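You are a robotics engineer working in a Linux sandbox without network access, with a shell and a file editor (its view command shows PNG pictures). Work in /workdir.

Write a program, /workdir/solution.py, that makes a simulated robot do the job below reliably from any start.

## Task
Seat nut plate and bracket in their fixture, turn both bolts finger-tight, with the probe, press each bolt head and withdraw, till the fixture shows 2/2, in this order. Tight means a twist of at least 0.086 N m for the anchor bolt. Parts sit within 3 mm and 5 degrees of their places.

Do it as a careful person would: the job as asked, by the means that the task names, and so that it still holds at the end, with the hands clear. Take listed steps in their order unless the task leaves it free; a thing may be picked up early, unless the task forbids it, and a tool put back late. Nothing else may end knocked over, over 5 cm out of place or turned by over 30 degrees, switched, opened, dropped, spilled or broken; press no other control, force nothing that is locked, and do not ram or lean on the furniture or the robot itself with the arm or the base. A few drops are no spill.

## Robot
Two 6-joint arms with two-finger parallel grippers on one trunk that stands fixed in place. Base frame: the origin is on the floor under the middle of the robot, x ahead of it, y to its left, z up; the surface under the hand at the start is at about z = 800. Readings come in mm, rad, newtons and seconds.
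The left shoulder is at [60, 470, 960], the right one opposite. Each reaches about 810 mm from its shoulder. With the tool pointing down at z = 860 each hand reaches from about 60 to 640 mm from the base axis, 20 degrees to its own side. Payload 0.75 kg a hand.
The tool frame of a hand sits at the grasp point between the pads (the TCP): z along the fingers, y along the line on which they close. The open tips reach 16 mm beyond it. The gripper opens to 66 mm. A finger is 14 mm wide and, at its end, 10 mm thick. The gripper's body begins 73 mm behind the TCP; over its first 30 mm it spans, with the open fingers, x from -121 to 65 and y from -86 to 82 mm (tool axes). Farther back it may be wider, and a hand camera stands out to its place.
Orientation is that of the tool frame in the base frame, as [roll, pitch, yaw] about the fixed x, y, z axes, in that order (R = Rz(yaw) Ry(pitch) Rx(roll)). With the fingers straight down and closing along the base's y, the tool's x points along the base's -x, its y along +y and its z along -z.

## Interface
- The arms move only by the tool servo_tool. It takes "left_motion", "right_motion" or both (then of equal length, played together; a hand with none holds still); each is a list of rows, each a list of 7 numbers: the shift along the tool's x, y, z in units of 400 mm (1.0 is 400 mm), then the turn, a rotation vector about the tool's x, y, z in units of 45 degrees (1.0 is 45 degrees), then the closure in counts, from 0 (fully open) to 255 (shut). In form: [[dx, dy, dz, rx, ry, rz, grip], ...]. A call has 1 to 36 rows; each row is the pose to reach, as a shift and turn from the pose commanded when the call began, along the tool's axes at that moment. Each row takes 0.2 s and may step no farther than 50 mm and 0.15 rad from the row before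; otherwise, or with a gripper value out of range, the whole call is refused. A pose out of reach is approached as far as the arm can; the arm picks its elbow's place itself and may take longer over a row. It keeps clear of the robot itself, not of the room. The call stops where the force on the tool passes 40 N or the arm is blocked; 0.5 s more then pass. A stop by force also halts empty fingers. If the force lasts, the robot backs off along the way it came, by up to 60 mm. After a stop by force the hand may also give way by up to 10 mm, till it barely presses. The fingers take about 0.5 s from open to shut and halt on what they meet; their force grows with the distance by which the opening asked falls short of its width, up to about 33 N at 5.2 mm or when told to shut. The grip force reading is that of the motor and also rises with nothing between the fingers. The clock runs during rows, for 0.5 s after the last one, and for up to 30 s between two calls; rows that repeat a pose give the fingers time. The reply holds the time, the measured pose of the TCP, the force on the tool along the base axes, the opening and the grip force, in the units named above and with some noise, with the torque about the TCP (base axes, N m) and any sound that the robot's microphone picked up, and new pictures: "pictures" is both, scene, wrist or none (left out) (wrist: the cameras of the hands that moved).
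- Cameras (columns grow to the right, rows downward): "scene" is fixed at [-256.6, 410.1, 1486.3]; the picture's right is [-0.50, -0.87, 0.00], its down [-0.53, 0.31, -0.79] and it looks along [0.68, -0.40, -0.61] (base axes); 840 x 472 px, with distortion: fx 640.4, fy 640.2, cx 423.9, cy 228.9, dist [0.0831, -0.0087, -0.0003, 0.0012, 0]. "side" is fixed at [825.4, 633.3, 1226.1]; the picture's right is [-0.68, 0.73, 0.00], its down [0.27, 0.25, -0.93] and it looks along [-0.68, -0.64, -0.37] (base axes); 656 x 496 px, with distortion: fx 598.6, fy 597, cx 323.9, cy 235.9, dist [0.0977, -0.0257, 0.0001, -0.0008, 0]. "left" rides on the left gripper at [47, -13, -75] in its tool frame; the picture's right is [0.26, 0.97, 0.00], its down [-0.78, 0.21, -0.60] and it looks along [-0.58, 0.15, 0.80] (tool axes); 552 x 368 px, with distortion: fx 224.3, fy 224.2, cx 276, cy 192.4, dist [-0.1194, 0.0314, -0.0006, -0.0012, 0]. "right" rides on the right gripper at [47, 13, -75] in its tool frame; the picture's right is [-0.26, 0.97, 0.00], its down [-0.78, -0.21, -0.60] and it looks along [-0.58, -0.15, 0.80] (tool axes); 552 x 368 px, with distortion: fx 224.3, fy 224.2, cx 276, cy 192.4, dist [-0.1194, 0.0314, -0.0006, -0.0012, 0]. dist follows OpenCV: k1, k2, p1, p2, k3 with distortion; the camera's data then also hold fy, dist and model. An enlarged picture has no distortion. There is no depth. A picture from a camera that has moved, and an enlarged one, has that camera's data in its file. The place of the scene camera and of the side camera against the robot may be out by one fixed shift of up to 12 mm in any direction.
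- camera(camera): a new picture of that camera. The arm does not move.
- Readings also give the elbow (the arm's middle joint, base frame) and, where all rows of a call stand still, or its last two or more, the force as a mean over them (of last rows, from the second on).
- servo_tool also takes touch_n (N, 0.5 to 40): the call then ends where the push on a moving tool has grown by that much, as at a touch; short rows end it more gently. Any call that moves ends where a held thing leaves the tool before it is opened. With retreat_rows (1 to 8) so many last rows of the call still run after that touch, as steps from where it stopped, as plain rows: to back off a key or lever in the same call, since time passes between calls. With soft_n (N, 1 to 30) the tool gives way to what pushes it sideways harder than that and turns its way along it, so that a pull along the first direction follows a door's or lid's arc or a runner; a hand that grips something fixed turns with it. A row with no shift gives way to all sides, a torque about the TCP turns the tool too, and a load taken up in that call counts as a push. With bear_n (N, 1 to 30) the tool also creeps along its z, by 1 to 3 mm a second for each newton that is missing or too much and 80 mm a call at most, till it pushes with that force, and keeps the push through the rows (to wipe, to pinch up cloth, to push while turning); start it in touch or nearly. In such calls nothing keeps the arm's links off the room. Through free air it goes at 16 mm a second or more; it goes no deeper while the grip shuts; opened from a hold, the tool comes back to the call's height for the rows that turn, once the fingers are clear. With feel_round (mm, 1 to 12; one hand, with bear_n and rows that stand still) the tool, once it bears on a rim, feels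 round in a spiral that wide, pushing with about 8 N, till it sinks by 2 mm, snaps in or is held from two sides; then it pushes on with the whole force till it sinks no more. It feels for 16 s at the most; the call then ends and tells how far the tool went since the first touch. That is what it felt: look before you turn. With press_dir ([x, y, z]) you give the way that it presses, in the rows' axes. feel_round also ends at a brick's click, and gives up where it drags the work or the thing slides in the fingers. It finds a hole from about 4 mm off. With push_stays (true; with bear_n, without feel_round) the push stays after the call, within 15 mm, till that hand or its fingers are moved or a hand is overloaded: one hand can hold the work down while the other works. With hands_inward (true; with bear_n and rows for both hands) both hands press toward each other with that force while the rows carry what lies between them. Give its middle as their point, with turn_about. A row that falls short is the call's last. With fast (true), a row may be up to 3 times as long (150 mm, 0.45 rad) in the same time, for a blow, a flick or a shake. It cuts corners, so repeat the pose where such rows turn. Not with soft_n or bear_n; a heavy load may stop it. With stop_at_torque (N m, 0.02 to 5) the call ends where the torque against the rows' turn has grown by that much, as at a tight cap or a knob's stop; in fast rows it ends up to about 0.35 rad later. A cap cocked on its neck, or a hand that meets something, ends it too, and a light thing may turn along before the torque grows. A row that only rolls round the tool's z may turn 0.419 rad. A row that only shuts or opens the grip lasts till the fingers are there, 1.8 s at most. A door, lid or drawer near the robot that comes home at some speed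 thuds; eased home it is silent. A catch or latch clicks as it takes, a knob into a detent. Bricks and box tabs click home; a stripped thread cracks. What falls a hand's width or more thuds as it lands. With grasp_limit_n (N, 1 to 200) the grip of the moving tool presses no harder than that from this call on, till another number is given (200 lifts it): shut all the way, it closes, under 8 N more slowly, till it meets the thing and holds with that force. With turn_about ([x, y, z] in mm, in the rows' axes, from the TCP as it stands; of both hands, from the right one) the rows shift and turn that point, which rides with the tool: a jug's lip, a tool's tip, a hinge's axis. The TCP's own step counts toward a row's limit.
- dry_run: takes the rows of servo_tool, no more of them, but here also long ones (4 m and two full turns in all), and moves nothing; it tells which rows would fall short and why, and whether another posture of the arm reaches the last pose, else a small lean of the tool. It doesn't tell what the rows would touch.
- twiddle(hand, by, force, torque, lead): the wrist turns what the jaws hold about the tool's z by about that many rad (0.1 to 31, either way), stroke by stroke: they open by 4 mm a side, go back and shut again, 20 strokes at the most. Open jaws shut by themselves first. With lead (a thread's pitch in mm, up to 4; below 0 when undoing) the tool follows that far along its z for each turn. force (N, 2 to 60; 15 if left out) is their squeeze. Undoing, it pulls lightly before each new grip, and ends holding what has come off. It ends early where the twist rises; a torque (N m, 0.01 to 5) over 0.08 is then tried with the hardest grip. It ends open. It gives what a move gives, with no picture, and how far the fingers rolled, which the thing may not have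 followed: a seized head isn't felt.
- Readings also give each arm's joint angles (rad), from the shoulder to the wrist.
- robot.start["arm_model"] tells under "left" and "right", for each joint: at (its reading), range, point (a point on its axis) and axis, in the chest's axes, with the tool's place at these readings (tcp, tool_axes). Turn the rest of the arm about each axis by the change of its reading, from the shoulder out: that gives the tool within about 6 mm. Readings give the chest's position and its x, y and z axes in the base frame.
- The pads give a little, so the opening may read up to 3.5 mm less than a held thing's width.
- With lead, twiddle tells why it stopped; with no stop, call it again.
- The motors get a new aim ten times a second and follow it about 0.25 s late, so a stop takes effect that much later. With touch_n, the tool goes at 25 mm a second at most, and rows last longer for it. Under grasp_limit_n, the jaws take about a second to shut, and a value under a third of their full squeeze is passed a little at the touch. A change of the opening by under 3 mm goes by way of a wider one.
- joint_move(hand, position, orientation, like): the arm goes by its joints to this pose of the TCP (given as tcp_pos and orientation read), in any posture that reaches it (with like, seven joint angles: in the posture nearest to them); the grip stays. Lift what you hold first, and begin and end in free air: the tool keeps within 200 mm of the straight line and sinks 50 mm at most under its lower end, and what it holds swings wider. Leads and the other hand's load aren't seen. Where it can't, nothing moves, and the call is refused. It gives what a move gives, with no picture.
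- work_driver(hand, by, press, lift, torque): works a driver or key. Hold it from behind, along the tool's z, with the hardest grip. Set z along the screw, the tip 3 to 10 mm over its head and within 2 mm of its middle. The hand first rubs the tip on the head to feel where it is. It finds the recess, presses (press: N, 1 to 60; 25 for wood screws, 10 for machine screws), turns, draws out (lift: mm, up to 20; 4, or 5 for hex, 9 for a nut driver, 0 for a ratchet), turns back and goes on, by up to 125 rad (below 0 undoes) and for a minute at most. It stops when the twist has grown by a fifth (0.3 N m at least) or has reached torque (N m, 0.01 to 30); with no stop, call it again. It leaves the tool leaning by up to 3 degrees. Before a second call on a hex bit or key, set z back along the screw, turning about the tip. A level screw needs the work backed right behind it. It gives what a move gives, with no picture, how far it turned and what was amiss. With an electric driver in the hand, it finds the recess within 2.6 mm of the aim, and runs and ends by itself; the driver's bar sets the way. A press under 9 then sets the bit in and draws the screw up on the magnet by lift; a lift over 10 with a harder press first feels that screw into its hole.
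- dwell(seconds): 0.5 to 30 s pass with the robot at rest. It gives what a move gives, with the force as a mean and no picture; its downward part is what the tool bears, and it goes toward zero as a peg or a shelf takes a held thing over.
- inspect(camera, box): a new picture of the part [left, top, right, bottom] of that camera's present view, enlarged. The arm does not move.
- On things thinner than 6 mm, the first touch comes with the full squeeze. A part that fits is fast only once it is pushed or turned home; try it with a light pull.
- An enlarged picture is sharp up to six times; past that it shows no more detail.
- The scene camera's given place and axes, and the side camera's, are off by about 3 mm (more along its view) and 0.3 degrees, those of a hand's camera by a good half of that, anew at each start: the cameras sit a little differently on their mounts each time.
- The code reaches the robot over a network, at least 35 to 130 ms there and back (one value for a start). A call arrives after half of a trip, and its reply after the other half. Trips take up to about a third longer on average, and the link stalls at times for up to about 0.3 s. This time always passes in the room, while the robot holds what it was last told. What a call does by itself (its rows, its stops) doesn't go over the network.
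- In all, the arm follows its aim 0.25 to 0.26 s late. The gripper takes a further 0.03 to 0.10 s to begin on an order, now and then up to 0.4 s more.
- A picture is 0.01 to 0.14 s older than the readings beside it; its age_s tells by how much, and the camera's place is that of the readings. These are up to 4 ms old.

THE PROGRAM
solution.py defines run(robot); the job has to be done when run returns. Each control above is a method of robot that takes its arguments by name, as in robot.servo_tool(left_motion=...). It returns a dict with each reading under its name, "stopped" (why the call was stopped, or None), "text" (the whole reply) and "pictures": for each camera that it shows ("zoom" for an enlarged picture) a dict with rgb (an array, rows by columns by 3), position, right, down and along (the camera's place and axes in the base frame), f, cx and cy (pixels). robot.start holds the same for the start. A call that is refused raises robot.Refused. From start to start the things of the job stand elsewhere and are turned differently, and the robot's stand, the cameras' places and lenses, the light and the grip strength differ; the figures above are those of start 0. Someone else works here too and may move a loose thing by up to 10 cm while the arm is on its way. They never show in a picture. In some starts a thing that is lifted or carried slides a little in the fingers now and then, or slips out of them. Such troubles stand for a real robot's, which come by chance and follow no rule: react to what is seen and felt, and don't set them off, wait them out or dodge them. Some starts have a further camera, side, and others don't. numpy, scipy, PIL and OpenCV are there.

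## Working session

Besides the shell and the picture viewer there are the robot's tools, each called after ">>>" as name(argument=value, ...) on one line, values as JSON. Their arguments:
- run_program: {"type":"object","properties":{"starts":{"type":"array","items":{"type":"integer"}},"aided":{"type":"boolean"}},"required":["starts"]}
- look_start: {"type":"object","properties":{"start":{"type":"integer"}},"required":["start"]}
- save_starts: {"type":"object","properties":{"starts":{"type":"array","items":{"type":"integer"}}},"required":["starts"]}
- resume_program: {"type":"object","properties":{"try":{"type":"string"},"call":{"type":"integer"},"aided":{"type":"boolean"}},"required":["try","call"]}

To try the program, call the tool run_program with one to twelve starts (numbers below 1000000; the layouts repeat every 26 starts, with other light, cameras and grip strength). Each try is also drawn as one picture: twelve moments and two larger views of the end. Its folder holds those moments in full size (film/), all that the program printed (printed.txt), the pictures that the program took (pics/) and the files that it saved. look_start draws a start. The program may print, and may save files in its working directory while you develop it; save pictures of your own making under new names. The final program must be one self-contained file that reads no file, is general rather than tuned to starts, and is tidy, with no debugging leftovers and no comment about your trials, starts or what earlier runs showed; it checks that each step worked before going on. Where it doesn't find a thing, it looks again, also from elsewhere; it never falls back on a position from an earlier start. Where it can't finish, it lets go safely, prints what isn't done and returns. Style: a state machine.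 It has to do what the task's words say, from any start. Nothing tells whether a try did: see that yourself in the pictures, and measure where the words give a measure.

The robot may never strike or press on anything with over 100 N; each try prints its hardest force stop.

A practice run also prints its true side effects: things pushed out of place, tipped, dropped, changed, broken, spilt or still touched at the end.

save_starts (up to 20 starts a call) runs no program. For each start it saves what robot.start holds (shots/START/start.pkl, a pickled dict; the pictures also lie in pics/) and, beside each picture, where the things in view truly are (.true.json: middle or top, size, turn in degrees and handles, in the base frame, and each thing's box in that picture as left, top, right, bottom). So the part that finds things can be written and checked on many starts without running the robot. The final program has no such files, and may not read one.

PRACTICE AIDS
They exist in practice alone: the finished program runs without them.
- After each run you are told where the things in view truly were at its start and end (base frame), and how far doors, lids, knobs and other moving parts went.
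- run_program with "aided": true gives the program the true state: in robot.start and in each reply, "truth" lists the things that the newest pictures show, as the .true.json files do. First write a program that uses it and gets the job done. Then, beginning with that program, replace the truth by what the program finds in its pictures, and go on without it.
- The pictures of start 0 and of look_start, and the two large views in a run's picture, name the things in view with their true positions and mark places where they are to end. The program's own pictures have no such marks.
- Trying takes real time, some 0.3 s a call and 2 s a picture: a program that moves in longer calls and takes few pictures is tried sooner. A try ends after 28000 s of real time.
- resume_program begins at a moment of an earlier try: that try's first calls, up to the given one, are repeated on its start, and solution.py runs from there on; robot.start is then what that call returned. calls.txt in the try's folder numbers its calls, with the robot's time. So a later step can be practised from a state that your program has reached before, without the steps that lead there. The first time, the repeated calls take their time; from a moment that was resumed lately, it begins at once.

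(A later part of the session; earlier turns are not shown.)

```bash
cd /workdir; cat src/j_planner.py
```

```text
# ---------------------------------------------------------------- choosing grasps and ways

DOWN = np.diag([-1.0, 1.0, -1.0, 1.0])
TIPS, HEAD_GRIP, TURNING_GAP = 16.2, 20.5, 23.0      # the fingers' ends on the tool; their height and gap at a bolt
LEANS = np.arange(-8, 9) * 8 * DEG

# where the pads go, how far behind the fingers' ends, the width there, a cost, the room for each finger on letting go
SPOTS = {PLATE: [((0, y, z), depth, 23.8, abs(y) / 6 + cost, 3.5)
                 for y in (0, -12, 12, -30, 30) for z, depth, cost in ((8.5, 5, 0), (9.5, 3, 1))],
         BRACKET: [((29.5, y, z), 4, 3, abs(y) / 6 + (z - 26) / 1.5, 3) for y in (0, -12, 12) for z in (26, 28, 30, 32)],
         BOLT: [((0, 0, 23.2), 5.3, 16, -1, 3.5), ((0, 0, 23.2), 3.5, 16, 0, 3.5), ((0, 0, 23.5), 2, 16, 1.2, 3.5),
                ((0, 0, 5), 4.5, 9.8, 2, 4), ((0, 0, 17), 4.5, 22, 7, 3)],
         PROBE: [((0, 0, z), 6, 34, cost, 5) for z, cost in ((140, 0), (165, 1.5), (110, 1.5))]}
END_TO_END = [((0, 0, 13.5), 5, 28.5, 9, 3)]        # serves only to draw a lying bolt away from what it lies beside


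class Grasp:
    """The tool's pose in a thing's frame, the thing's width there, and the room that each finger gets on letting go.

    A round thing is laid down with a `spin` about its z that keeps the fingers level.
    """

    def __init__(self, shape, hold, width, cost, release):
        self.hold, self.width, self.cost, self.release = hold, width, cost, release
        self.endwise, across = abs(hold[2, 1]) > 0.7, np.cross(hold[:3, 1], Z)
        x, y, _ = hold[:3, 2] if self.endwise else across * np.copysign(1, across @ hold[:3, 2])
        self.spin = turn(-Z * np.arctan2(y, x) * (shape in STANCES))


class Leg:
    """One pick and place: the thing, the arm, its grasp and opening, the goal, and whether that is a stop on the bench."""

    def __init__(self, cost=np.inf, thing=None, arm=None, grasp=None, opening=None, goal=None):
        self.cost, self.thing, self.arm, self.grasp, self.opening, self.goal = cost, thing, arm, grasp, opening, goal
        self.interim = False


def grasps_on(shape, pose):
    """The ways to grip a thing that lies so: the fingers close level, and the tool may lean about that line."""
    axis = pose[:3, 2]
    if shape in (PLATE, BRACKET):
        closings = [pose[:3, 0], -pose[:3, 0]]
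    elif abs(axis[2]) > np.cos(25 * DEG):
        closings = [pose[:3, :3] @ (np.cos(a), np.sin(a), 0) for a in np.arange(0, 360, 30) * DEG]
    else:
        across = unit(np.cross(Z, axis))
        closings = [across, -across] + [np.cross(across, Z), np.cross(Z, across)] * (shape is BOLT)
    found, back = [], inverse(pose)
    for closing, lean in itertools.product([closing for closing in closings if abs(closing[2]) < 0.9], LEANS):
        approach = turn(closing * lean)[:3, :3] @ unit(closing[2] * closing - Z)
        axes = np.cross(closing, approach), closing, approach
        for point, depth, *rest in END_TO_END if abs(closing @ axis) > 0.7 else SPOTS[shape]:
            at_head = shape is BOLT and point[2] > HEAD_GRIP
            off_flange = np.clip(7 * axes[0] @ axis, -3.5, 3.5) * at_head
            found.append(Grasp(shape, back @ frame(carry(pose, point), *axes) @ shift(off_flange, 0, depth - TIPS), *rest))
    return found


def turned_copies(shape, pose):
    """The poses in which a thing serves equally well."""
    count = {PLATE: 2, BRACKET: 1}.get(shape, 24)
    return np.array([pose @ turn(Z * 2 * np.pi * k / count) for k in range(count)])


def least_lift(room_at, wanted, lifts):
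    """The first of some lifts that gives the wanted room, or else the first that comes about as near to it as any."""
    most, best = -np.inf, None
    for lift in lifts:
        room = room_at(lift)
        if room >= wanted:
            return lift
        if room > most + 0.5:
            most, best = room, lift
    return best


class Planner:
    """Weighs grasps, places and ways by a cost: about 1 for a slight drawback, infinite for what can't be done."""
    EXTRA_LEG = 5.0
    LIFTS = 28 * (1.25 ** np.arange(12) - 1)
    CORNERS = np.array([(x, y, z) for x, y, z in ((66, 32, -72), (-122, 40, -88), (30, 86, -73), (-40, 86, -73))
                        for y in (y, -y)])

    def __init__(self, bench, arms):
        self.bench, self.arms, self.misses = bench, arms, []        # the tool's poses at which the fingers got no hold

    def strain(self, arm, tools, upright=1.0):
        """How ill these poses suit an arm: by their lean, its stretch and its joints' ends. Out of reach is infinite."""
        linkage = arm.linkage
        q = linkage.solve(tools) - arm.offsets
        spare = np.minimum(linkage.spare_reach(tools), linkage.spare_reach(shift(0, 0, 25) @ tools))
        lean = np.arccos(np.clip(-tools[..., 2, 2], -1, 1))
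        lowest = (tools[..., 2, :3] @ self.CORNERS.T).min(axis=-1) + tools[..., 2, 3]
        cost = upright * (lean / 0.45) ** 2 + (np.maximum(75 - spare, 0) / 42) ** 2 + (q[..., 5] / 2.4) ** 4 + (q[..., 3] / 1.5) ** 2
        cost += (np.maximum(0.65 - q[..., 4], 0) / 0.17) ** 2 + (np.maximum(30 - spare, 0) / 6) ** 2
        unfit = (spare < 10) | (q[..., 4] < 0.3) | (linkage.spare_bend(q + arm.offsets) < 0)
        unfit |= ((q < linkage.low + 0.15) | (q > linkage.high - 0.15)).any(axis=-1)
        wrist = linkage.to_wrist(tools)
        cramped = (wrist[..., 0] < 30) | (np.hypot(wrist[..., 0], wrist[..., 1]) < 120)
        return np.where(unfit | cramped | (lowest < TABLE + 7), np.inf, cost)

    def room(self, arm, q, gap, obstacles, held=None, enough=12.0):
        return self.bench.clearance(*self.bench.arm_cloud(arm, q, gap, held), obstacles, enough)

    def tightness(self, arm, tool, gap, obstacles, grace=0.0):
        """A cost for the little room that a hand has at a pose, above it, and on its way back from it."""
        least = np.inf
        for pose in (tool, tool @ shift(0, 0, -18), tool @ shift(0, 0, -45), shift(0, 0, 25) @ tool):
            points, wanted = self.bench.arm_cloud(arm, arm.linkage.solve(pose), gap)
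            if self.bench.clearance(points, wanted, obstacles, 0.1) < -grace:
                return np.inf
            high = points[:, 2] > tool[2, 3] - 4
            least = min(least, self.bench.clearance(points[high], wanted[high], obstacles, 8))
        return ((8 - least) / 5) ** 2

    def opening(self, arm, shape, pose, grasp, obstacles):
        """How wide to open for a grasp, and what it costs."""
        tool = pose @ grasp.hold
        points, _ = self.bench.arm_cloud(arm, arm.linkage.solve(tool), grasp.width + 3.5)
        if self.bench.clearance(points, np.full(len(points), 1.0), [(shape, pose)], 0.1) < 0:
            return np.inf, None
        for room, cost in ((8, 0), (4, 1.5), (2.5, 6)):
            cost += self.tightness(arm, tool, grasp.width + 2 * room, obstacles)
            if cost < np.inf:
                return cost, grasp.width + 2 * room
        return np.inf, None

    def best_end(self, arm, grasp, goals, obstacles, extra, bound=np.inf, grace=0.0):
        """The goal, of several, at which this grasp costs least, and that cost."""
        goals = goals @ grasp.spin
        tools = goals @ grasp.hold
        costs, best = self.strain(arm, tools) + extra, (bound, None)
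        for index in np.argsort(costs)[:24]:
            if costs[index] >= best[0]:
                break
            cost = costs[index] + self.tightness(arm, tools[index], grasp.width + 2 * grasp.release, obstacles, grace)
            if cost < best[0]:
                best = cost, goals[index]
        return best if best[1] is not None else (np.inf, None)

    def direct(self, thing, pose, goals, extra=0.0, bound=40.0):
        """The cheapest single pick and place from a pose to any of the goals."""
        grasps, obstacles = grasps_on(thing.shape, pose), self.bench.obstacles([thing])
        holds, options = np.array([grasp.hold for grasp in grasps]), []
        for arm in self.arms:
            starts = self.strain(arm, pose @ holds) + [grasp.cost for grasp in grasps]
            starts += 0.1 * np.abs(arm.linkage.solve(pose @ holds) - arm.joints).max(axis=1)
            starts += sum(2.5 * (np.abs((pose @ holds - miss) / (1, 1, 1, 60)).max(axis=(1, 2)) < 0.1) for miss in self.misses)
            for index in np.flatnonzero(starts < bound):
                end = (self.strain(arm, goals @ (grasps[index].spin @ holds[index])) + extra).min()
                options.append((starts[index] + end, starts[index], arm, grasps[index]))
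        best = Leg(bound)
        for least, start, arm, grasp in sorted(options, key=lambda option: option[0]):
            if least >= best.cost:
                break
            cost, opening = self.opening(arm, thing.shape, pose, grasp, obstacles)
            if least + cost < best.cost:
                end, goal = self.best_end(arm, grasp, goals, obstacles, extra, best.cost - start - cost)
                if goal is not None:
                    best = Leg(start + cost + end, thing, arm, grasp, opening, goal)
        return best if best.arm else Leg()

    def end_for(self, thing, goals, extra=0.0, grace=1.5):
        """The best of the goals for a thing as it now sits in the hand, sparing the wrist wide swings; or None."""
        arm = thing.rider
        grasp = Grasp(thing.shape, inverse(thing.local), arm.gap, 0, 3)
        swings = np.abs(arm.linkage.solve(goals @ grasp.spin @ grasp.hold) - arm.joints) @ (0, 0, 0, 1, 1, 0.3)
        return self.best_end(arm, grasp, goals, self.bench.obstacles(), extra + swings, grace=grace)[1]

    def free_places(self, thing, tilt):
        """Poses in which a thing can rest on the bench, clear of the others and of its edge, and how cramped each is."""
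        shape, fixture = thing.shape, self.bench.fixture.pose
        obstacles = [pair for pair in self.bench.obstacles([thing]) if pair[0] not in (BENCH_TOP, FURNITURE)]
        count = 1 if tilt == 0 and shape in STANCES else 12
        stances = [resting(shape, 0, 0, 2 * np.pi * k / count, tilt) for k in range(count)]
        margin, edge = (20, 45) if shape in STANCES else (12, 15)
        places, costs = [], []
        for x, y in itertools.product(range(-70, 111, 36), range(-300, 421, 40)):
            spot = carry(fixture, (x, y, 0))
            above = spot + np.outer((40, 100), Z)
            cramped = ((110 - self.bench.clearance(above, np.array([-50.0, 0.0]), obstacles, 110)) / 35) ** 2 + (max(x, 0) / 110) ** 2
            for stance in stances:
                pose = shift(*spot[:2], 0) @ stance
                cloud = carry(pose, shape.cloud)
                depth, side, _ = carry(inverse(fixture), cloud).T
                if FRONT + edge < depth.min() and depth.max() < BACK - margin and side.min() > RAG:
                    if self.bench.clearance(cloud, np.full(len(cloud), margin), obstacles, 0.1) > 0:
                        places += [pose @ turn(Z * k * np.pi / 6) for k in range(12 // count)]
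                        costs += [cramped] * (12 // count)
        return np.array(places).reshape(-1, 4, 4), np.array(costs)

    def onward_costs(self, thing, places, goals, extra):
        """For each place, a low estimate of the cost of going on from there to the goals, or to a better stance."""
        grasps, obstacles = grasps_on(thing.shape, places[0]), self.bench.obstacles([thing])
        holds, best = np.array([grasp.hold for grasp in grasps]), np.full(len(places), np.inf)
        for arm in self.arms:
            if goals is None:
                ends = self.strain(arm, (places @ inverse(places[0]) @ self.righted(places[0]))[:, None] @ holds) + self.EXTRA_LEG
            else:
                ends = np.array([self.best_end(arm, grasp, goals, obstacles, extra, 15)[0] for grasp in grasps])
            best = np.minimum(best, (self.strain(arm, places[:, None] @ holds) + ends + [g.cost for g in grasps]).min(axis=1))
        return best

    @staticmethod
    def righted(pose):
        """A bolt that lies head down, tipped over its flange to lie head up."""
        return resting(BOLT, *carry(pose, BOLT.middle)[:2], heading_of(pose), BOLT_HEAD_UP)

    def relay(self, thing, goals, extra, tilt, bound):
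        """The first leg of a way to the goals by a stop on the bench in this stance."""
        (places, cramped), best, final = self.free_places(thing, tilt), Leg(bound), tilt < 90 * DEG
        if not len(places):
            return Leg()
        onward = self.onward_costs(thing, places, goals if final else None, extra) + cramped + self.EXTRA_LEG
        for _ in range(25):
            leg = self.direct(thing, thing.pose, places, onward, bound=best.cost - 1.5)
            if leg.arm is None:
                break
            apart = np.abs(places - leg.goal)[:, :, 2 * (thing.shape in STANCES):].sum(axis=(1, 2))
            index = int(apart.argmin())
            if final:
                cost = self.direct(thing, leg.goal, goals, extra).cost + self.EXTRA_LEG
            else:
                cost = self.direct(thing, leg.goal, self.righted(leg.goal)[None]).cost + 2 * self.EXTRA_LEG
            leg.cost, leg.interim = leg.cost - onward[index] + cramped[index] + cost, True
            best = min(best, leg, key=lambda leg: leg.cost)
            alike = (np.linalg.norm(places[:, :3, 3] - leg.goal[:3, 3], axis=1) < 45) & (places[:, :3, 2] @ leg.goal[:3, 2] > 0.8)
            onward[alike] += min(cost + cramped[index] - onward[index], 4)
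            onward[apart < 1e-3] = np.inf
        return best if best.arm else Leg()

    def best_relay(self, thing, goals, extra, best):
        """A leg to a stop on the bench, in any stance that leads on, if that beats the best leg so far."""
        tilt = tilt_of(thing.pose)
        for stance in STANCES[BOLT][:3] if thing.shape is BOLT else (0,):
            if best.cost > self.EXTRA_LEG + 3 and tilt - 90 * DEG < stance <= max(tilt + 10 * DEG, BOLT_HEAD_UP * (tilt > 20 * DEG)):
                best = min(best, self.relay(thing, goals, extra, stance, min(best.cost, 60)), key=lambda leg: leg.cost)
        return best

    def out_of_the_way(self, thing, tilt=0.0, needed=()):
        """Free places for a thing, and what each costs by how near it lies to the work and to spots that are needed."""
        places, costs = self.free_places(thing, tilt)
        apart = 240 if thing.shape is PROBE else 60 + thing.shape.radius
        others = [other.middle for other in [self.bench.fixture, *self.bench.loose] if other is not thing and other.found]
        for spot, distance, unit_length in [(spot, apart, 50) for spot in others] + [(spot, max(apart, 150), 20) for spot in needed]:
            costs = costs + (np.maximum(distance - np.linalg.norm(places[:, :2, 3] - spot[:2], axis=1), 0) / unit_length) ** 2
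        return places, costs

    def aside(self, thing, *needed):
        """The leg that takes a thing farther from some spots that are needed."""
        tilt = nearest_stance(thing.pose) if thing.shape is BOLT else 0.0
        places, costs = self.out_of_the_way(thing, tilt, needed)
        apart = np.min([np.linalg.norm(np.r_[[thing.pose], places][:, :2, 3] - spot[:2], axis=1) for spot in needed], axis=0)
        farther = apart[1:] > apart[0] + 20
        leg = self.direct(thing, thing.pose, places[farther], costs[farther]) if farther.any() else Leg()
        leg.interim = True
        return leg

    def wedged(self, thing):
        """Whether no grip would get at a thing even with the other loose things gone."""
        obstacles = self.bench.obstacles(self.bench.loose)
        return not any(self.strain(arm, thing.pose @ grasp.hold) < 30 and self.opening(arm, thing.shape, thing.pose, grasp, obstacles)[1]
                       for grasp in grasps_on(thing.shape, thing.pose) for arm in self.arms)

    def next_leg(self, thing, goals, extra):
        """The next pick and place toward the goals: straight there, by way of the bench, or clearing something away."""
        if self.wedged(thing):
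            return Leg()
        best = self.direct(thing, thing.pose, goals, extra)
        others = [other for other in self.bench.loose if other is not thing and other.found]
        others.sort(key=lambda other: length(other.middle - thing.middle) - other.shape.radius)
        for other in others if best.cost > self.EXTRA_LEG + 3 else ():
            with self.bench.without(other):
                freed = self.direct(thing, thing.pose, goals, extra, min(best.cost - self.EXTRA_LEG, 14))
            leg = self.aside(other, thing.middle) if freed.arm else Leg()
            if leg.arm:
                return leg
        best = self.best_relay(thing, goals, extra, best)
        for other in others:
            if best.arm is None:
                with self.bench.without(other):
                    freed = self.best_relay(thing, goals, extra, self.direct(thing, thing.pose, goals, extra))
                best = self.aside(other, thing.middle, freed.goal[:3, 3]) if freed.arm else best
        return best if best.arm else self.clearing(thing, goals)

    def clearing(self, thing, goals):
        """A leg that takes away any one of a thing's neighbours."""
        for other in sorted(self.bench.loose, key=lambda other: other.shape is not PROBE):
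            spots = [thing.middle] + [goals[0][:3, 3]] * (other.shape is PROBE)
            if other is not thing and min(length((other.middle - spot)[:2]) for spot in spots) < 100 + other.shape.radius:
                leg = self.aside(other, *spots)
                if leg.arm:
                    return leg
        return Leg()

    def pushing(self, thing, strokes):
        """Of some strokes, each a cost and two points, the best that has room: the arm, and two poses of its shut fingers."""
        obstacles, options = self.bench.obstacles([thing]), []
        attitudes = np.array([turn(Z * heading) @ turn(Y * lean) @ DOWN @ shift(0, 0, -TIPS - 4 * np.sin(abs(lean)))
                              for heading in np.arange(12) * 30 * DEG for lean in LEANS[4:13]])
        for arm, (cost, first, last) in itertools.product(self.arms, strokes):
            ends = shift(first) @ attitudes, shift(last) @ attitudes
            costs = cost + np.maximum(*(self.strain(arm, tools, upright=3) for tools in ends))
            options += [(cost, arm, *tools) for cost, *tools in zip(costs, *ends) if cost < np.inf]
        for _, arm, *tools in sorted(options, key=lambda option: option[0]):
            if all(self.room(arm, arm.linkage.solve(shift(0, 0, 3) @ tool), 0, obstacles, enough=1) > 0.5 for tool in tools):
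                return arm, *tools
        return None, None, None

    def turning(self, bolt):
        """How to turn a standing bolt: the cost, the arm, the tool's pose about its tips, and the free ends of its roll."""
        obstacles, tips = self.bench.obstacles([bolt]), carry(bolt.pose, (0, 0, HEAD_GRIP))
        rolls, best = np.linspace(-2.6, 2.6, 27), (np.inf, None, None, None)
        for arm, lean in itertools.product(self.arms, np.arange(0, 8, 1.5) * DEG):
            attitude = turn(unit(np.cross(Z, arm.linkage.shoulder - tips)) * lean) @ DOWN
            tool = shift(tips) @ attitude @ shift(0, 0, -TIPS)
            spare = arm.linkage.spare_reach(tool)
            cost = (max(50 - spare, 0) / 15) ** 2 + (lean / (3 * DEG)) ** 2
            if spare < 8 or cost >= best[0]:
                continue
            q = arm.linkage.solve(shift(0, 0, TABLE + BOLT_HOME - bolt.pose[2, 3]) @ tool)
            free = [self.room(arm, np.r_[q[:5], roll], TURNING_GAP, obstacles, enough=1) > -2 for roll in rolls]
            runs = [rolls[list(run)] for is_free, run in itertools.groupby(range(len(rolls)), free.__getitem__) if is_free]
            run = max(runs, key=len, default=[0])
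            cost += 12 / max(run[-1] - run[0], 1e-3)
            if len(run) > 5 and cost < best[0]:
                best = cost, arm, attitude, (run[0], run[-1])
        return best

    def route(self, arm, target):
        """Joint angles along a way to a pose: straight, as low as has room, and drawn in toward the shoulder if need be."""
        linkage, obstacles = arm.linkage, self.bench.obstacles()
        margin = (24.0 if arm.held in (None, self.bench.probe) else 11.0) + arm.caution       # parts are carried low
        first, last = arm.joints, linkage.solve(target, spare=3)
        ends = linkage.tool(first), linkage.tool(last)

        def room(q):
            return self.room(arm, q, arm.gap, obstacles, arm.held, margin)

        def raised(index, height, pull):
            pose = linkage.tool(first + shares[index] * (last - first))
            spot = ends[0][:3, 3] + shares[index] * (ends[1][:3, 3] - ends[0][:3, 3])
            inward = unit((linkage.shoulder - spot) * [1, 1, 0]) * pull * min(1, 4 * shares[index], 4 - 4 * shares[index])
            q = linkage.eased(linkage.solve(shift(spot + inward + Z * height - pose[:3, 3]) @ pose, spare=8))
            rolled = first[5] + shares[index] * (last[5] - first[5])
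            return np.r_[q[:5], np.clip(rolled + wrapped(q[5] - rolled), -2.97, 2.97)]

        at_ends = room(first), room(last)
        if at_ends[1] < -1:
            raise Setback(f'the {arm.side} arm has no room where it is to go')
        way = max(length(ends[1][:3, 3] - ends[0][:3, 3]), 130 * np.abs(last - first)[3:].max())
        shares = np.linspace(0, 1, int(way / 14) + 2)
        wanted = np.minimum(margin, np.minimum(at_ends[0] + 0.3 * way * shares, at_ends[1] + 0.3 * way * (1 - shares))) - 1
        best = (-np.inf, None)
        for pull in (0, 70, 150):
            heights = np.zeros(len(shares))
            for index in range(1, len(shares) - 1):
                heights[index] = least_lift(lambda height: room(raised(index, height, pull)), wanted[index], self.LIFTS)
            heights = np.minimum(np.maximum.accumulate(heights), np.maximum.accumulate(heights[::-1])[::-1])
            heights = np.max([np.pad(heights, 2)[k:k + len(heights)] for k in range(5)], axis=0)
            path = [raised(index, height, pull) for index, height in enumerate(heights)]
            lack = min(room(q) - want for q, want in zip(path, wanted))
            best = max(best, (lack, path + [last]), key=lambda pair: pair[0])
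            if lack > -2:
                break
        if best[0] < 3 - margin:
            raise Setback(f'the {arm.side} arm has no free way')
        return best[1]
```

```bash
cd /workdir; cat src/k_scout.py
```

```text
# ---------------------------------------------------------------- looking for things

def slanted(heading):
    """A line of sight that runs down at a slant, toward a heading."""
    return np.array([0.6 * np.cos(heading), 0.6 * np.sin(heading), -0.8])


def wobbles(shape, turns):
    return np.array([shift(shape.middle) @ rotation @ shift(-shape.middle) for rotation in turns])


def turn_grid(*degrees):
    return [turn(np.array(vector) * DEG) for vector in itertools.product(*degrees)]


def orange_spots(view):
    hsv = cv2.cvtColor(cv2.GaussianBlur(view.rgb, (0, 0), 1), cv2.COLOR_RGB2HSV)
    _, _, stats, middles = cv2.connectedComponentsWithStats(cv2.inRange(hsv, (4, 140, 90), (17, 255, 255)))
    return [middles[k + 1] for k in np.argsort(-stats[1:, 4])[:5] if stats[k + 1, 4] > 40]


def probes_behind(view, pixel):
    """The poses of a probe that stands, leans or lies on the bench with its cap at this pixel."""
    caps = LYING[PROBE][:, :3] @ (0, 0, PROBE_CAP, 1)
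    return [shift(view.on_level(pixel, TABLE + cap[2]) - cap) @ pose for cap, pose in zip(caps, LYING[PROBE])]


def lying_poses(shape, tilts):
    """Poses at rest on z = 0, for pairs of a tilt and the headings that go with it, in degrees."""
    return np.array([resting(shape, 0, 0, heading * DEG, tilt * DEG, 0) for tilt, headings in tilts for heading in headings])


LYING = {PLATE: lying_poses(PLATE, [(0, range(0, 180, 5)), (90, range(0, 180, 5))]),
         BRACKET: lying_poses(BRACKET, [(0, range(0, 360, 3))]),
         BLOCK: lying_poses(BLOCK, [(0, range(0, 180, 5))]),
         HOLDER: lying_poses(HOLDER, [(0, range(0, 360, 6))]),
         BOLT: lying_poses(BOLT, [(0, (0, 20, 40)), (180, (0, 20, 40)), (35, range(0, 360, 30)),
                                  (66, range(0, 360, 15)), (112, range(0, 360, 15))]),
         PROBE: lying_poses(PROBE, [(0, (0,))] + [(tilt, range(0, 360, 6)) for tilt in (12, 24, 34, 42, 49, 57, 66, 77, 88.5)])}
WOBBLES = {PLATE: wobbles(PLATE, turn_grid(range(-10, 11, 5), range(-24, 25, 12), range(-8, 9, 4))),
           BRACKET: wobbles(BRACKET, turn_grid(range(-10, 11, 5), range(-24, 25, 8), range(-6, 7, 3))),
           BLOCK: wobbles(BLOCK, turn_grid((0,), (0,), range(-8, 9, 4))),
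           HOLDER: wobbles(HOLDER, turn_grid((0,), (0,), range(-8, 9, 4))),
           PROBE: wobbles(PROBE, turn_grid(range(-12, 13, 3), range(-12, 13, 3), (0,))),
           BOLT: wobbles(BOLT, [turn(Z * heading) @ turn(Y * tilt) @ turn(Z * (spin - heading)) for tilt in np.linspace(0, np.pi, 11)
                                for heading in np.linspace(0, 2 * np.pi, int(20 * np.sin(tilt)) + 1, endpoint=False)
                                for spin in np.arange(3) * 20 * DEG])}
LOOSE = spread((8, 8, 12), 7)


class Scout:
    """Carries the hands' cameras about and finds the things on the bench."""
    SIGHT = unit(np.array([-0.15, 0.0, 1.0]))       # the middle of what a hand's camera sees past the fingers

    def __init__(self, robot):
        self.robot, self.belief = robot, Belief()
        self.bench = Bench(self.belief)
        self.arms = [Arm(robot, side, self.belief) for side in ('left', 'right')]
        self.cameras = {arm: Camera(robot, arm.side, self.belief, arm) for arm in self.arms}
        self.fixed_cameras = [Camera(robot, name, self.belief) for name in ('scene', 'side') if name in robot.start['pictures']]
        self.planner, self.overview = Planner(self.bench, self.arms), []

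    @staticmethod
    def rest_pose(arm):
        return shift(arm.linkage.shoulder + (230, 0, 130)) @ DOWN

    def at_rest(self, arm):
        return length(arm.pose[:3, 3] - self.rest_pose(arm)[:3, 3]) < 40

    def park(self, arm):
        if not self.at_rest(arm):
            self.make_way(arm, self.rest_pose(arm))

    def travel(self, arm, target):
        for other in self.arms:
            if other is not arm:
                self.park(other)
        self.make_way(arm, target)

    def make_way(self, arm, target):
        try:
            arm.follow(self.planner.route(arm, target), 14 if arm.held else 40)
        except Stopped:
            arm.caution = min(arm.caution + 10, 30)
            raise

    def rise(self, arm, height=0.0):
        """Lifts a hand straight up, at least this far, till it and what it holds are clear of everything."""
        obstacles, linkage = self.bench.obstacles(), arm.linkage

        def lifted(lift):
            return linkage.eased(linkage.solve(shift(0, 0, lift) @ arm.pose, spare=5))
        height = least_lift(lambda lift: self.planner.room(arm, lifted(lift), arm.gap, obstacles, arm.held), 6, np.arange(height, 240, 6))
        if height:
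            arm.glide(linkage.tool(lifted(height)), pace=5)

    def go_see(self, point, distance, arms=None, along=-Z, turned=0.0, thing=None):
        """Brings a hand's camera to where it sees a point: if it can, along that direction and turned so about it."""
        aims = np.array([turn(Z * heading) @ turn(Y * tilt) @ turn(Z * (roll - heading)) @ DOWN
                         for tilt in np.array([0, 15, 30, 45]) * DEG for heading in np.arange(12 if tilt else 1) * 30 * DEG
                         for roll in np.arange(8) * 45 * DEG])
        sights = aims[:, :3, :3] @ self.SIGHT
        wishes = 12 * (1 - sights @ along) + 1.5 * (1 + aims[:, :2, 0] @ (np.cos(turned), np.sin(turned)))
        options = []
        for arm, stretch in itertools.product(arms or self.arms, (1, 1.25, 1.6)):
            poses = shift(point) @ aims @ shift(-self.cameras[arm].local[:3, 3] - stretch * distance * self.SIGHT)
            costs = self.planner.strain(arm, poses, upright=0) + wishes + 5 * (stretch - 1) + 1.0 * self.at_rest(arm)
            options += [(cost, arm, pose) for cost, pose in zip(costs, poses) if cost < np.inf]
        obstacles = self.bench.obstacles()
        solids = [(other.shape, inverse(other.pose)) for other in self.bench.things
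                  if other.found and other.rider is None and thing not in (None, other)]
        for fussy, (_, arm, pose) in itertools.product((True, False), sorted(options, key=lambda option: option[0])):
            eye = carry(pose, self.cameras[arm].local[:3, 3])
            target = (point + 12 * unit(eye - point))[None]
            if fussy and any(shape.hides(carry(back, eye), carry(back, target), 4)[0] for shape, back in solids):
                continue
            if self.bench.clearance(*self.bench.arm_cloud(arm, arm.linkage.solve(pose), arm.gap, arm.held), obstacles) >= 12:
                self.travel(arm, pose)
                return arm
        raise Setback('no hand can get a view of the place')

    def look(self, arm, *things, border=12, least=0.45):
        """One picture around some things, and whether each was found in it."""
        view = self.cameras[arm].shoot(np.vstack([carry(thing.pose, thing.shape.corners) for thing in things]), border)
        return [self.bench.track(thing, view, least) for thing in things]

    def picture(self, camera, points=None, border=10, seen=None):
        view = camera.shoot(points, border)
        if view is None:
            raise Setback(f'the {camera.name} camera does not see the place')
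        view.blockers = self.bench.blockers(view, seen)
        return view

    def find_fixture(self):
        """Looks along the bench till the fixture shows, and then sets both arms' errors by it."""
        fixture = self.bench.fixture
        for turns, x, y in itertools.product((np.arange(-2, 3), np.arange(120)), (400, 500, 320), (0, 220, -220)):
            arm = self.go_see(np.array([x, y, TABLE]), 400)
            self.cameras[arm].calibrate()
            places = np.array([(x + dx, y + dy, TABLE) for dx in (-80, 0, 80) for dy in range(-200, 201, 100)])
            view = self.picture(self.cameras[arm], places, 70)
            top = view.from_above(places, 170, 0.8)
            fits = [fit for place in places for fit in
                    top.search(FIXTURE, [shift(place) @ turn(Z * k * 3 * DEG) for k in turns], 55, level=True)[:1]]
            for fit in sorted(fits, key=lambda fit: -fit.support * min(fit.seen + 0.3, 1))[:2]:
                say('   fixture candidate', fit.pose[:3, 3], fit.support, fit.seen)
                self.bench.set_down(fixture, fit.pose, (25, 25, 0.3), (0.1, 0.1, 4))
                if self.take_bearings(arm):
                    return
                fixture.local = None
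        raise Setback('the fixture is nowhere to be seen')

    def take_bearings(self, arm):
        """Learns an arm's errors from views of the fixture; tells whether it showed."""
        fixture, shown = self.bench.fixture, 0
        for along, turned in ((-Z, 0), (slanted(0.5), 0.9), (slanted(-0.5), -0.9), (slanted(0), 0)):
            self.go_see(fixture.pose[:3, 3], 320, [arm], along, turned, fixture)
            self.cameras[arm].calibrate()
            view = self.picture(self.cameras[arm], carry(fixture.pose, FIXTURE.corners), 15 if shown else 60)
            shown += self.bench.track(fixture, view, least=0.55)
            if shown == 3:
                break
        return shown > 0

    def survey_patch(self, centre, half, along=-Z):
        """A picture of a patch of the bench, with the patch's tiles."""
        fixture = self.bench.fixture.pose
        counts = np.ceil(np.array(half) / 50)
        tiles = carry(fixture, [(centre[0] + x, centre[1] + y, 0) for x, y in itertools.product(
            *((np.arange(n) - (n - 1) / 2) * 2 * h / n for n, h in zip(counts, half)))])
        middle = tiles.mean(axis=0)
        arm = self.go_see(middle, 130 + 3 * half[1], along=along, turned=np.sign(middle[1]) * np.pi / 2 * (half[0] > half[1]))
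        return self.picture(self.cameras[arm], tiles, 65), tiles

    def survey_strip(self, offset=0, along=-Z):
        return [self.survey_patch((20, y), (150, 90), along) for y in range(offset + 380, -420, -180)]

    def scan(self, thing, view, tiles):
        """Rough poses at which a picture may show a thing."""
        shape = thing.shape
        fingers = view.blockers[-1:] if view.source.rider else []
        known = [(other.shape, other.pose, 0.6) for other in self.bench.things if other.found and other is not thing]
        view.blockers = known + fingers
        if shape is PROBE:
            rough = [fit for pixel in orange_spots(view) for fit in view.search(PROBE, probes_behind(view, pixel), 5)[:3]]
        else:
            top = view.from_above(tiles, 50 + shape.radius, 1.2 / shape.grain)
            for other, pose, _ in view.blockers:
                top.pass_over(other, pose, whole=other not in (FIXTURE, LOADED_FIXTURE, BRACKET))
            rough = [fit for tile in tiles for fit in top.search(shape, shift(tile) @ LYING[shape], 55, level=True)[:2]]
        rough = sorted((fit for fit in rough if self.bench.holds(carry(fit.pose, shape.middle))), key=lambda fit: -fit.merit)[:6]
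        for fit in rough:
            while fit.pose[2, 3] < TABLE + 90 and not self.bench.admits(thing, fit.pose, 3):
                fit.pose = shift(3 * unit(view.eye - fit.pose[:3, 3])) @ fit.pose
        fits = [view.refine(shape, fit.pose, fit.pose, spread((3, 3, 5), 3), 2.4 * shape.grain) for fit in rough]
        return [Fit(fit.pose, min(fit.support, 1.5 * first.support), fit.seen) for first, fit in zip(rough, fits)]

    def surveys(self, thing):
        """Sets of pictures in which to seek a thing: those at hand, its last place, then the whole strip from new sides."""
        if thing.last_seen is None:
            yield self.overview
        for half, along in ((70, -Z), (140, -Z), (110, slanted(1.2)), (110, slanted(-1.2))) if thing.last_seen is not None else ():
            x, y, _ = carry(inverse(self.bench.fixture.pose), thing.last_seen)
            yield [self.survey_patch((np.clip(x, half - 130, 170 - half), y + side * half / 2), (half, 70), along)
                   for side in ((0,) if half == 70 else (1, -1))]
        for offset, along in ((90, -Z), (45, slanted(1.4)), (135, slanted(-1.4))):
            self.overview = self.survey_strip(offset, along)
            yield self.overview

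    def locate(self, thing):
        """Makes sure of where a thing lies; if it is not where it was, it is sought."""
        if thing.rider is not None or thing.examined or thing.found and self.examine(thing):
            return
        if thing.found:
            self.bench.lose(thing)
        refuted = []
        for patches in self.surveys(thing):
            if thing.shape is PROBE:
                cameras = self.fixed_cameras + [self.cameras[arm] for arm in self.arms]
                patches = patches + [(self.picture(camera), None) for camera in cameras]
            fits = []
            for patch in patches:
                fresh = [fit for fit in self.scan(thing, *patch)
                         if sum(length((carry(fit.pose, thing.shape.middle) - spot)[:2]) < 20 for spot in refuted) < 2]
                fits = sorted(fits + fresh, key=lambda fit: -fit.merit)
                if fits and fits[0].merit > 0.69 and not refuted:
                    break
            say('   SCAN', thing.name, [(carry(f.pose, thing.shape.middle).round().astype(int).tolist(), round(f.support, 2), round(float(f.seen), 2)) for f in fits[:5]])
            tried = 0
            for fit in fits:
                middle = carry(fit.pose, thing.shape.middle)
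                if tried < 2 and fit.merit > 0.36 and not (tried and any(length((middle - spot)[:2]) < 20 for spot in refuted)):
                    self.bench.set_down(thing, fit.pose, 5, 5)
                    if self.examine(thing):
                        return
                    refuted.append(middle)
                    thing.local, tried = None, tried + 1
        raise Setback(f'the {thing.name} is nowhere to be seen')

    def sight_upright(self, bolt, foot):
        """Follows a bolt that is expected to stand at a place on the fixture from three sides; tells whether it does."""
        bench, before = self.bench, bolt.local
        bench.set_down(bolt, shift(foot), (1.5, 1.5, 3), (1, 1, 20))
        for along in (-Z, slanted(0.9), slanted(-0.9)):
            arm = self.go_see(bolt.middle, 170, along=along, thing=bolt)
            self.look(arm, bench.fixture, bench.bracket)
            bolt.examined = self.bench.track(bolt, self.picture(self.cameras[arm], bolt.middle, 35), least=0.5)
            if not bolt.examined:
                bolt.local = before
                break
        return bolt.examined

    def close_up(self, thing, along):
        """A close picture of a thing, and the poses that fit it best."""
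        shape, fixture = thing.shape, self.bench.fixture
        arm = self.go_see(thing.middle, 140 + 1.7 * shape.radius, along=along, thing=thing)
        if length(thing.middle - fixture.middle) < 120:
            self.look(arm, fixture)
        view = self.picture(self.cameras[arm], carry(thing.pose, shape.corners), 22, thing)
        rough = view.search(shape, thing.pose @ WOBBLES[shape], 22)[:10]
        fits = [view.refine(shape, fit.pose, fit.pose, LOOSE, 2.4 * shape.grain) for fit in rough]
        return view, sorted((fit for fit in fits if self.bench.holds(carry(fit.pose, shape.middle))), key=lambda fit: -fit.merit)[:4]

    def examine(self, thing):
        """Pins a roughly known thing down from two sides; tells whether it is really there."""
        shape, looks, best = thing.shape, [], Fit(None)
        across = wrapped(heading_of(thing.pose) + (np.pi / 2 if shape in STANCES else 0), np.pi)
        across = 0.0 if shape in STANCES and tilt_of(thing.pose) < 20 * DEG else across
        for along in (-Z, slanted(across), slanted(across + 1.3), slanted(across - 1.3)):
            looks.append(self.close_up(thing, along))
            for pair in looks[:-1]:
                for (view, fits), (other, _) in itertools.permutations((pair, looks[-1])):
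                    if unit(view.eye - thing.middle) @ unit(other.eye - thing.middle) < np.cos((17 if len(looks) < 4 else 9) * DEG):
                        agreed = [view.agree(other, shape, fit, LOOSE) for fit in fits]
                        sound = [fit for fit in agreed if fit.seen > 0.3 and self.bench.admits(thing, fit.pose, 2.5 + shape.radius / 8)]
                        best = max([best, *sound], key=lambda fit: fit.merit)
            single = max((fit for _, fits in looks for fit in fits), key=lambda fit: fit.merit, default=Fit(None))
            EXAMINED(self, thing, looks, single, best)
            if best.merit > 0.6 - 0.025 * len(looks):
                self.bench.settle_at(thing, best.pose)
                self.bench.track(thing, looks[-1][0])
                return True
            if len(looks) > 1 and single.merit < 0.48:
                break
            if single.merit > 0.48:
                thing.local = single.pose
        return False
```

```bash
cd /workdir; cat src/l_hands.py
```

```text
# ---------------------------------------------------------------- picking up and putting down

class Descent:
    """The way of a held thing straight down to a place on a base, kept up with what is believed of both."""
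    RINGS = [(radius * np.cos(angle), radius * np.sin(angle))
             for radius, count in ((1.8, 5), (3.6, 9)) for angle in np.arange(count) * 4 * np.pi / count]

    def __init__(self, thing, base, place):
        self.thing, self.arm, self.base, self.place = thing, thing.rider, base, place
        self.planned = self.goal @ inverse(thing.local)

    @property
    def goal(self):
        return self.base.pose @ self.place

    @property
    def point(self):
        """The thing's foot, on the tool."""
        return self.thing.local[:3, 3]

    @property
    def height(self):
        return self.thing.middle[2] - carry(self.goal, self.thing.shape.middle)[2]

    def tool(self, up, aside=(0, 0)):
        local = self.thing.local
        return shift(*aside, up) @ unspun(self.thing.shape, self.goal, self.planned @ local) @ inverse(local)

    def sink(self, entry, press, aside=(0, 0)):
        """Goes down step by step while the thing follows, aiming at most `press` below the place."""
        before = np.inf
        while before - 1.5 > self.height > 0.5 - press:
            before = self.height
            stride = 12 if 14 < before < entry - 10 else 4.5
            self.arm.glide(self.tool(max(before - stride, -press), aside), pace=1.5, touching=True)


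class Hands(Scout):
    """Picks things up, carries them, works them into their places and lets them go."""

    def confirm(self, arm, thing, *marks):
        """Makes sure that a thing is where it is believed to be, or close by. The marks tell where the hand is."""
        if marks:
            self.look(arm, *marks)
        least = 0.38 if tilt_of(thing.pose) > 20 * DEG and thing.shape is BOLT else 0.45       # its thread blurs its outline
        if not self.look(arm, thing, least=least)[0]:
            self.belief.loosen(thing, spread((5, 5, 0.5), (1, 1, 6)))
            if not self.look(arm, thing, border=25, least=least)[0]:
                thing.examined = False
                raise Setback(f'the {thing.name} is not where it was')

    def check_hold(self, thing, *marks):
        """Follows a held thing as it slides or swings in the fingers. One that no longer shows is marked as unknown."""
        arm, bench = thing.rider, self.bench
        if arm.gap < 1:
            raise Setback(f'the {thing.name} has left the hand')
        if marks:
            self.look(arm, *marks)
        for border in (14, 30) if thing.examined else ():
            if thing.shape is BOLT:         # its head may snap round from its corners to its flats
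                self.belief.loosen(thing, spread((0.7, 0.15, 0.7), (0.3, 0.6, 1)) + spread(0, (0, 0, 12), thing.local))
            else:
                self.belief.loosen(thing, spread((1.2, 0.2, 1.2), (1, 3, 1)))
            view = self.picture(self.cameras[arm], carry(thing.pose, thing.shape.corners), border, thing)
            bench.note_swing(thing, view)
            if bench.track(thing, view):
                return
        if thing.examined:
            thing.examined = False
            raise Setback(f'the {thing.name} does not show between the fingers')

    def pick(self, leg):
        arm, thing, planned = leg.arm, leg.thing, leg.thing.pose

        def tool(back):
            return unspun(thing.shape, thing.pose, planned) @ leg.grasp.hold @ shift(0, 0, -back)
        arm.set_gap(leg.opening)
        self.travel(arm, tool(60))
        self.belief.loosen(thing, spread((2, 2, 0), (0, 0, 2)))
        self.confirm(arm, thing)
        arm.glide(tool(28))
        self.confirm(arm, thing)
        arm.settle(tool(20), across=1.0, upward=2.5, degrees=1.5)
        arm.glide(tool(1), pace=5)
        arm.settle(tool(0), across=0.8, upward=0.8)
        self.confirm(arm, thing)
        arm.settle(tool(0), across=0.6, upward=0.8, degrees=1.2)
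        local = inverse(arm.pose) @ thing.pose
        for force in (5, 15, 200) if thing.shape is BOLT else (200,):       # a sudden grip may shoot a bolt away
            arm.set_gap(0, force)
            if not max(leg.grasp.width - 4, 1) < arm.gap < leg.grasp.width + 2:
                arm.set_gap(leg.opening)
                self.planner.misses.append(tool(0))
                self.bench.set_down(thing, thing.pose, 3, 5)
                raise Setback(f'the fingers missed the {thing.name}')
        self.bench.take_up(thing, arm, local)
        thing.examined = not leg.grasp.endwise
        self.rise(arm, 18)
        self.check_hold(thing)
        self.rise(arm)

    def hover(self, way, entry, marks):
        """Carries a thing to just over a rim that lies `entry` above its place."""
        self.travel(way.arm, way.tool(entry + 22))
        for height in (entry + 10, entry + 4):
            self.check_hold(way.thing, *marks)
            if length(twist_between(way.planned, way.tool(0))[3:]) > 12 * DEG and way.thing.examined:
                raise Setback(f'the {way.thing.name} has swung in the fingers')
            way.arm.glide(way.tool(height), pace=6 if height > entry + 5 else 2)

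    def lower_in(self, way, entry, press, marks=()):
        """Brings a held thing down to its place, through a rim that lies `entry` above it."""
        thing, arm = way.thing, way.arm
        self.hover(way, entry, marks)
        arm.settle(way.tool(entry + 3), way.point, across=0.5 if entry else 1.5, upward=1.8, degrees=(0.9, 0.9, 0.5))
        way.sink(entry, press)
        if entry and thing.shape is PROBE:
            self.peck(way, entry, press, marks)
        elif entry:
            self.jiggle(way, entry, press)
        self.check_hold(thing, *marks)
        if way.height > (2.5 if entry else 5):
            raise Setback(f'the {thing.name} does not go down')

    @staticmethod
    def jiggle(way, entry, press):
        """Swings a flat thing round in widening circles till it no longer catches."""
        for radius in (3, 4.5, 6, 7.5):
            way.arm.circle(way.point, radius)
            way.sink(entry, press)
            if way.height < 1.5:
                break

    def peck(self, way, entry, press, marks):
        """A long thing that catches would swing in the fingers if it were dragged, so it is lifted and set beside."""
        for count, aside in enumerate([(0, 0)] + way.RINGS):
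            if way.height < 2.5:
                break
            say('   PECK', np.round(aside, 1), tw(twist_between(way.goal, way.thing.pose)), TRUTH(way.thing))
            way.arm.glide(shift(0, 0, 4.5) @ way.arm.pose, pace=2, touching=True)
            if count % 3 == 0:
                self.check_hold(way.thing, *marks)
            way.arm.glide(way.tool(way.height - 1, aside), pace=2, touching=True)
            way.arm.nudge(way.tool(way.height - 0.5, aside), way.point, touching=True)
            way.sink(entry, press, aside)

    def stand_in(self, way, entry, marks):
        """Stands a bolt in a hole. Pressed on the rim it would tip in the fingers, so there it is lifted and set anew.

        A held bolt lies somewhat `beyond` where the camera sees it; the height at which it meets the rim tells how far.
        """
        bolt, arm, beyond = way.thing, way.arm, 1.2
        self.hover(way, entry + 3, marks)
        sight = unit(bolt.middle - self.cameras[arm].pose[:3, 3])
        for count, beside in enumerate([(0, 0)] * 2 + sorted(way.RINGS[:5], key=sight[:2].dot)):
            *aside, raised = np.r_[beside, 0] - beyond * sight
            rim = entry + raised
            arm.settle(way.tool(rim + 6, aside), way.point, across=1.2, upward=2, degrees=(1.2, 1.2, 4))
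            self.check_hold(bolt, *marks)
            for _ in range(7):
                arm.nudge(way.tool(np.clip(way.height - 0.4, rim + 0.3, rim + 1.8), aside), way.point)
                if way.height < rim + 2.4 and length(arm.miss(way.tool(0, aside), way.point)[:2]) < 0.55:
                    break
            say('   OVER', np.round(aside, 1), tw(twist_between(way.goal, bolt.pose)), TRUTH(bolt))
            for up in (entry - 2, 0, -2.5, -3.5):
                arm.nudge(way.tool(max(up + raised, way.height - 4), aside), way.point, touching=True)
                say('   STAND', up, tw(twist_between(way.goal, bolt.pose)), arm.force)
            self.check_hold(bolt)
            say('   STOOD', tw(twist_between(way.goal, bolt.pose)), way.height, tilt_of(bolt.pose) / DEG, TRUTH(bolt))
            if way.height < raised + 2.3:
                return
            if count == 0:
                beyond = np.clip((entry + 0.5 - way.height) / sight[2], -2, 4)
            if tilt_of(bolt.pose) > 9 * DEG:
                arm.glide(shift(0, 0, 25) @ arm.pose, pace=3)
                raise Setback(f'the {bolt.name} has tipped in the fingers')
            arm.glide(shift(0, 0, entry + 12 - way.height) @ arm.pose, pace=3)
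        raise Setback(f'the {bolt.name} does not go into its hole')

    def release(self, thing, drop=0.0):
        arm, pose = thing.rider, shift(0, 0, -drop) @ thing.pose
        arm.set_gap(arm.gap + (10 if thing.shape is not BRACKET else 6.5))
        self.bench.set_down(thing, pose, 2, 3)
        arm.glide(arm.pose @ shift(0, 0, -45), pace=6)
        self.rise(arm)

    def place_for(self, thing, wanted):
        """Where a held thing can be left on the bench: at the wanted place, or else at any free one."""
        for grace in (3, 8):
            goal = None if wanted is None else self.planner.end_for(thing, turned_copies(thing.shape, wanted), grace=grace)
            for tilt in STANCES.get(thing.shape, (0,)):
                places, costs = self.planner.out_of_the_way(thing, tilt) if goal is None else ((), ())
                if len(places):
                    spun = [unspun(thing.shape, place, thing.pose) for place in places] if tilt else places
                    goal = self.planner.end_for(thing, np.array(spun), costs, grace)
            if goal is not None:
                return goal
        raise Setback(f'there is no place for the {thing.name}')

    def put_down(self, thing, place=None):
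        """Leaves a held thing on the bench. If it is not known how it sits in the fingers, it is lowered till it is borne."""
        fixture = self.bench.fixture
        way = Descent(thing, fixture, inverse(fixture.pose) @ self.place_for(thing, place))
        try:
            if thing.examined:
                self.lower_in(way, 0, 0.7 if thing.shape is BOLT else 2.0)
            else:
                self.hover(way, 4 + thing.shape.radius / 4, ())
                way.sink(0, 1 + thing.shape.radius / 10)
        finally:
            thing.examined = False
        self.release(thing)

    def move(self, leg):
        self.pick(leg)
        if leg.interim:
            self.put_down(leg.thing, leg.goal)
            self.locate(leg.thing)

    def free_hands(self):
        for arm in self.arms:
            if arm.held is not None:
                self.put_down(arm.held)
        for thing in self.bench.loose:
            self.locate(thing)

    def fetch(self, thing, base, places, extra=0.0):
        """Gets a thing into a hand, gripped so that it can go to one of some places on a base; gives the way there."""
        for _ in range(10):
            if thing.rider is not None and thing.examined:
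                goal = self.planner.end_for(thing, base.pose @ places, extra)
                if goal is not None:
                    return Descent(thing, base, inverse(base.pose) @ goal)
            self.free_hands()
            leg = self.planner.next_leg(thing, base.pose @ places, extra)
            if leg.arm is None and thing.middle[2] < TABLE + 60 and self.rake(thing):
                continue
            leg = leg if leg.arm else self.planner.clearing(thing, base.pose @ places)
            if leg.arm is None:
                thing.examined = False
                break
            self.move(leg)
        raise Setback(f'the {thing.name} could not be gripped as it has to be')

    def push(self, thing, strokes, press):
        """Presses the shut fingertips on a thing along the best of some strokes, if any has room; tells whether one had."""
        before = thing.middle
        arm, first, last = self.planner.pushing(thing, strokes)
        if arm is None:
            return False
        arm.set_gap(0)
        self.travel(arm, shift(0, 0, 25) @ first)
        self.look(arm, thing)
        moved, thing.examined = shift(thing.middle - before), False
        arm.settle(shift(0, 0, 10) @ moved @ first, across=1.5, upward=1.5, degrees=3)
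        for tool, up, pace in ((first, -press, 2), (last, -press, 2), (last, 45, 6)):
            arm.glide(shift(0, 0, up) @ moved @ tool, pace, touching=up < 0)
        return True

    def rake(self, thing):
        """Draws a thing that no grip gets at toward more room."""
        bench, back = self.bench, inverse(self.bench.fixture.pose)
        cloud, obstacles = carry(thing.pose, thing.shape.cloud), [pair for pair in bench.obstacles([thing]) if pair[0] is not BENCH_TOP]
        top = carry(thing.pose, (-4, 0, SHEET)) if thing.shape is BRACKET else cloud[cloud[:, 2] > cloud[:, 2].max() - 1.5].mean(axis=0)

        def room(points):
            return bench.clearance(np.atleast_2d(points), np.zeros(len(np.atleast_2d(points))), obstacles, 35)
        strokes = []
        for pull in (carry(turn(Z * heading), (32 + thing.shape.radius / 5) * X) for heading in np.arange(12) * 30 * DEG):
            on_bench = carry(back, thing.middle + pull)[0] > FRONT + 35 or pull[0] > 0
            if on_bench and min(room(cloud + share * pull + Z) for share in (0.2, 0.4, 0.6)) > min(room(cloud + Z), 0) - 1:
                rooms = [room(point + share * pull) for point in cloud[::len(cloud) // 12] for share in (0.4, 1)]
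                toppling = pull @ thing.pose[:3, 2] * (thing.shape is PLATE)
                strokes.append((toppling - np.mean(rooms), top, top + pull))
        return self.push(thing, strokes, 6)

    def recover(self):
        """After a setback: notes what has left a hand, and takes the hands clear of the work."""
        for arm in self.arms:
            arm.set_gap(0 if arm.held else np.clip(arm.gap + 4, 10, arm.OPEN))
            if arm.held and arm.gap < 1:
                self.bench.let_fall(arm.held)
            if not self.at_rest(arm):
                with contextlib.suppress(Setback, self.robot.Refused):
                    arm.glide(shift(0, 0, 20) @ arm.pose if arm.held else arm.pose @ shift(0, 0, -25), pace=5, touching=True)
                with contextlib.suppress(self.robot.Refused):
                    arm.start_afresh()
                self.rise(arm)
```

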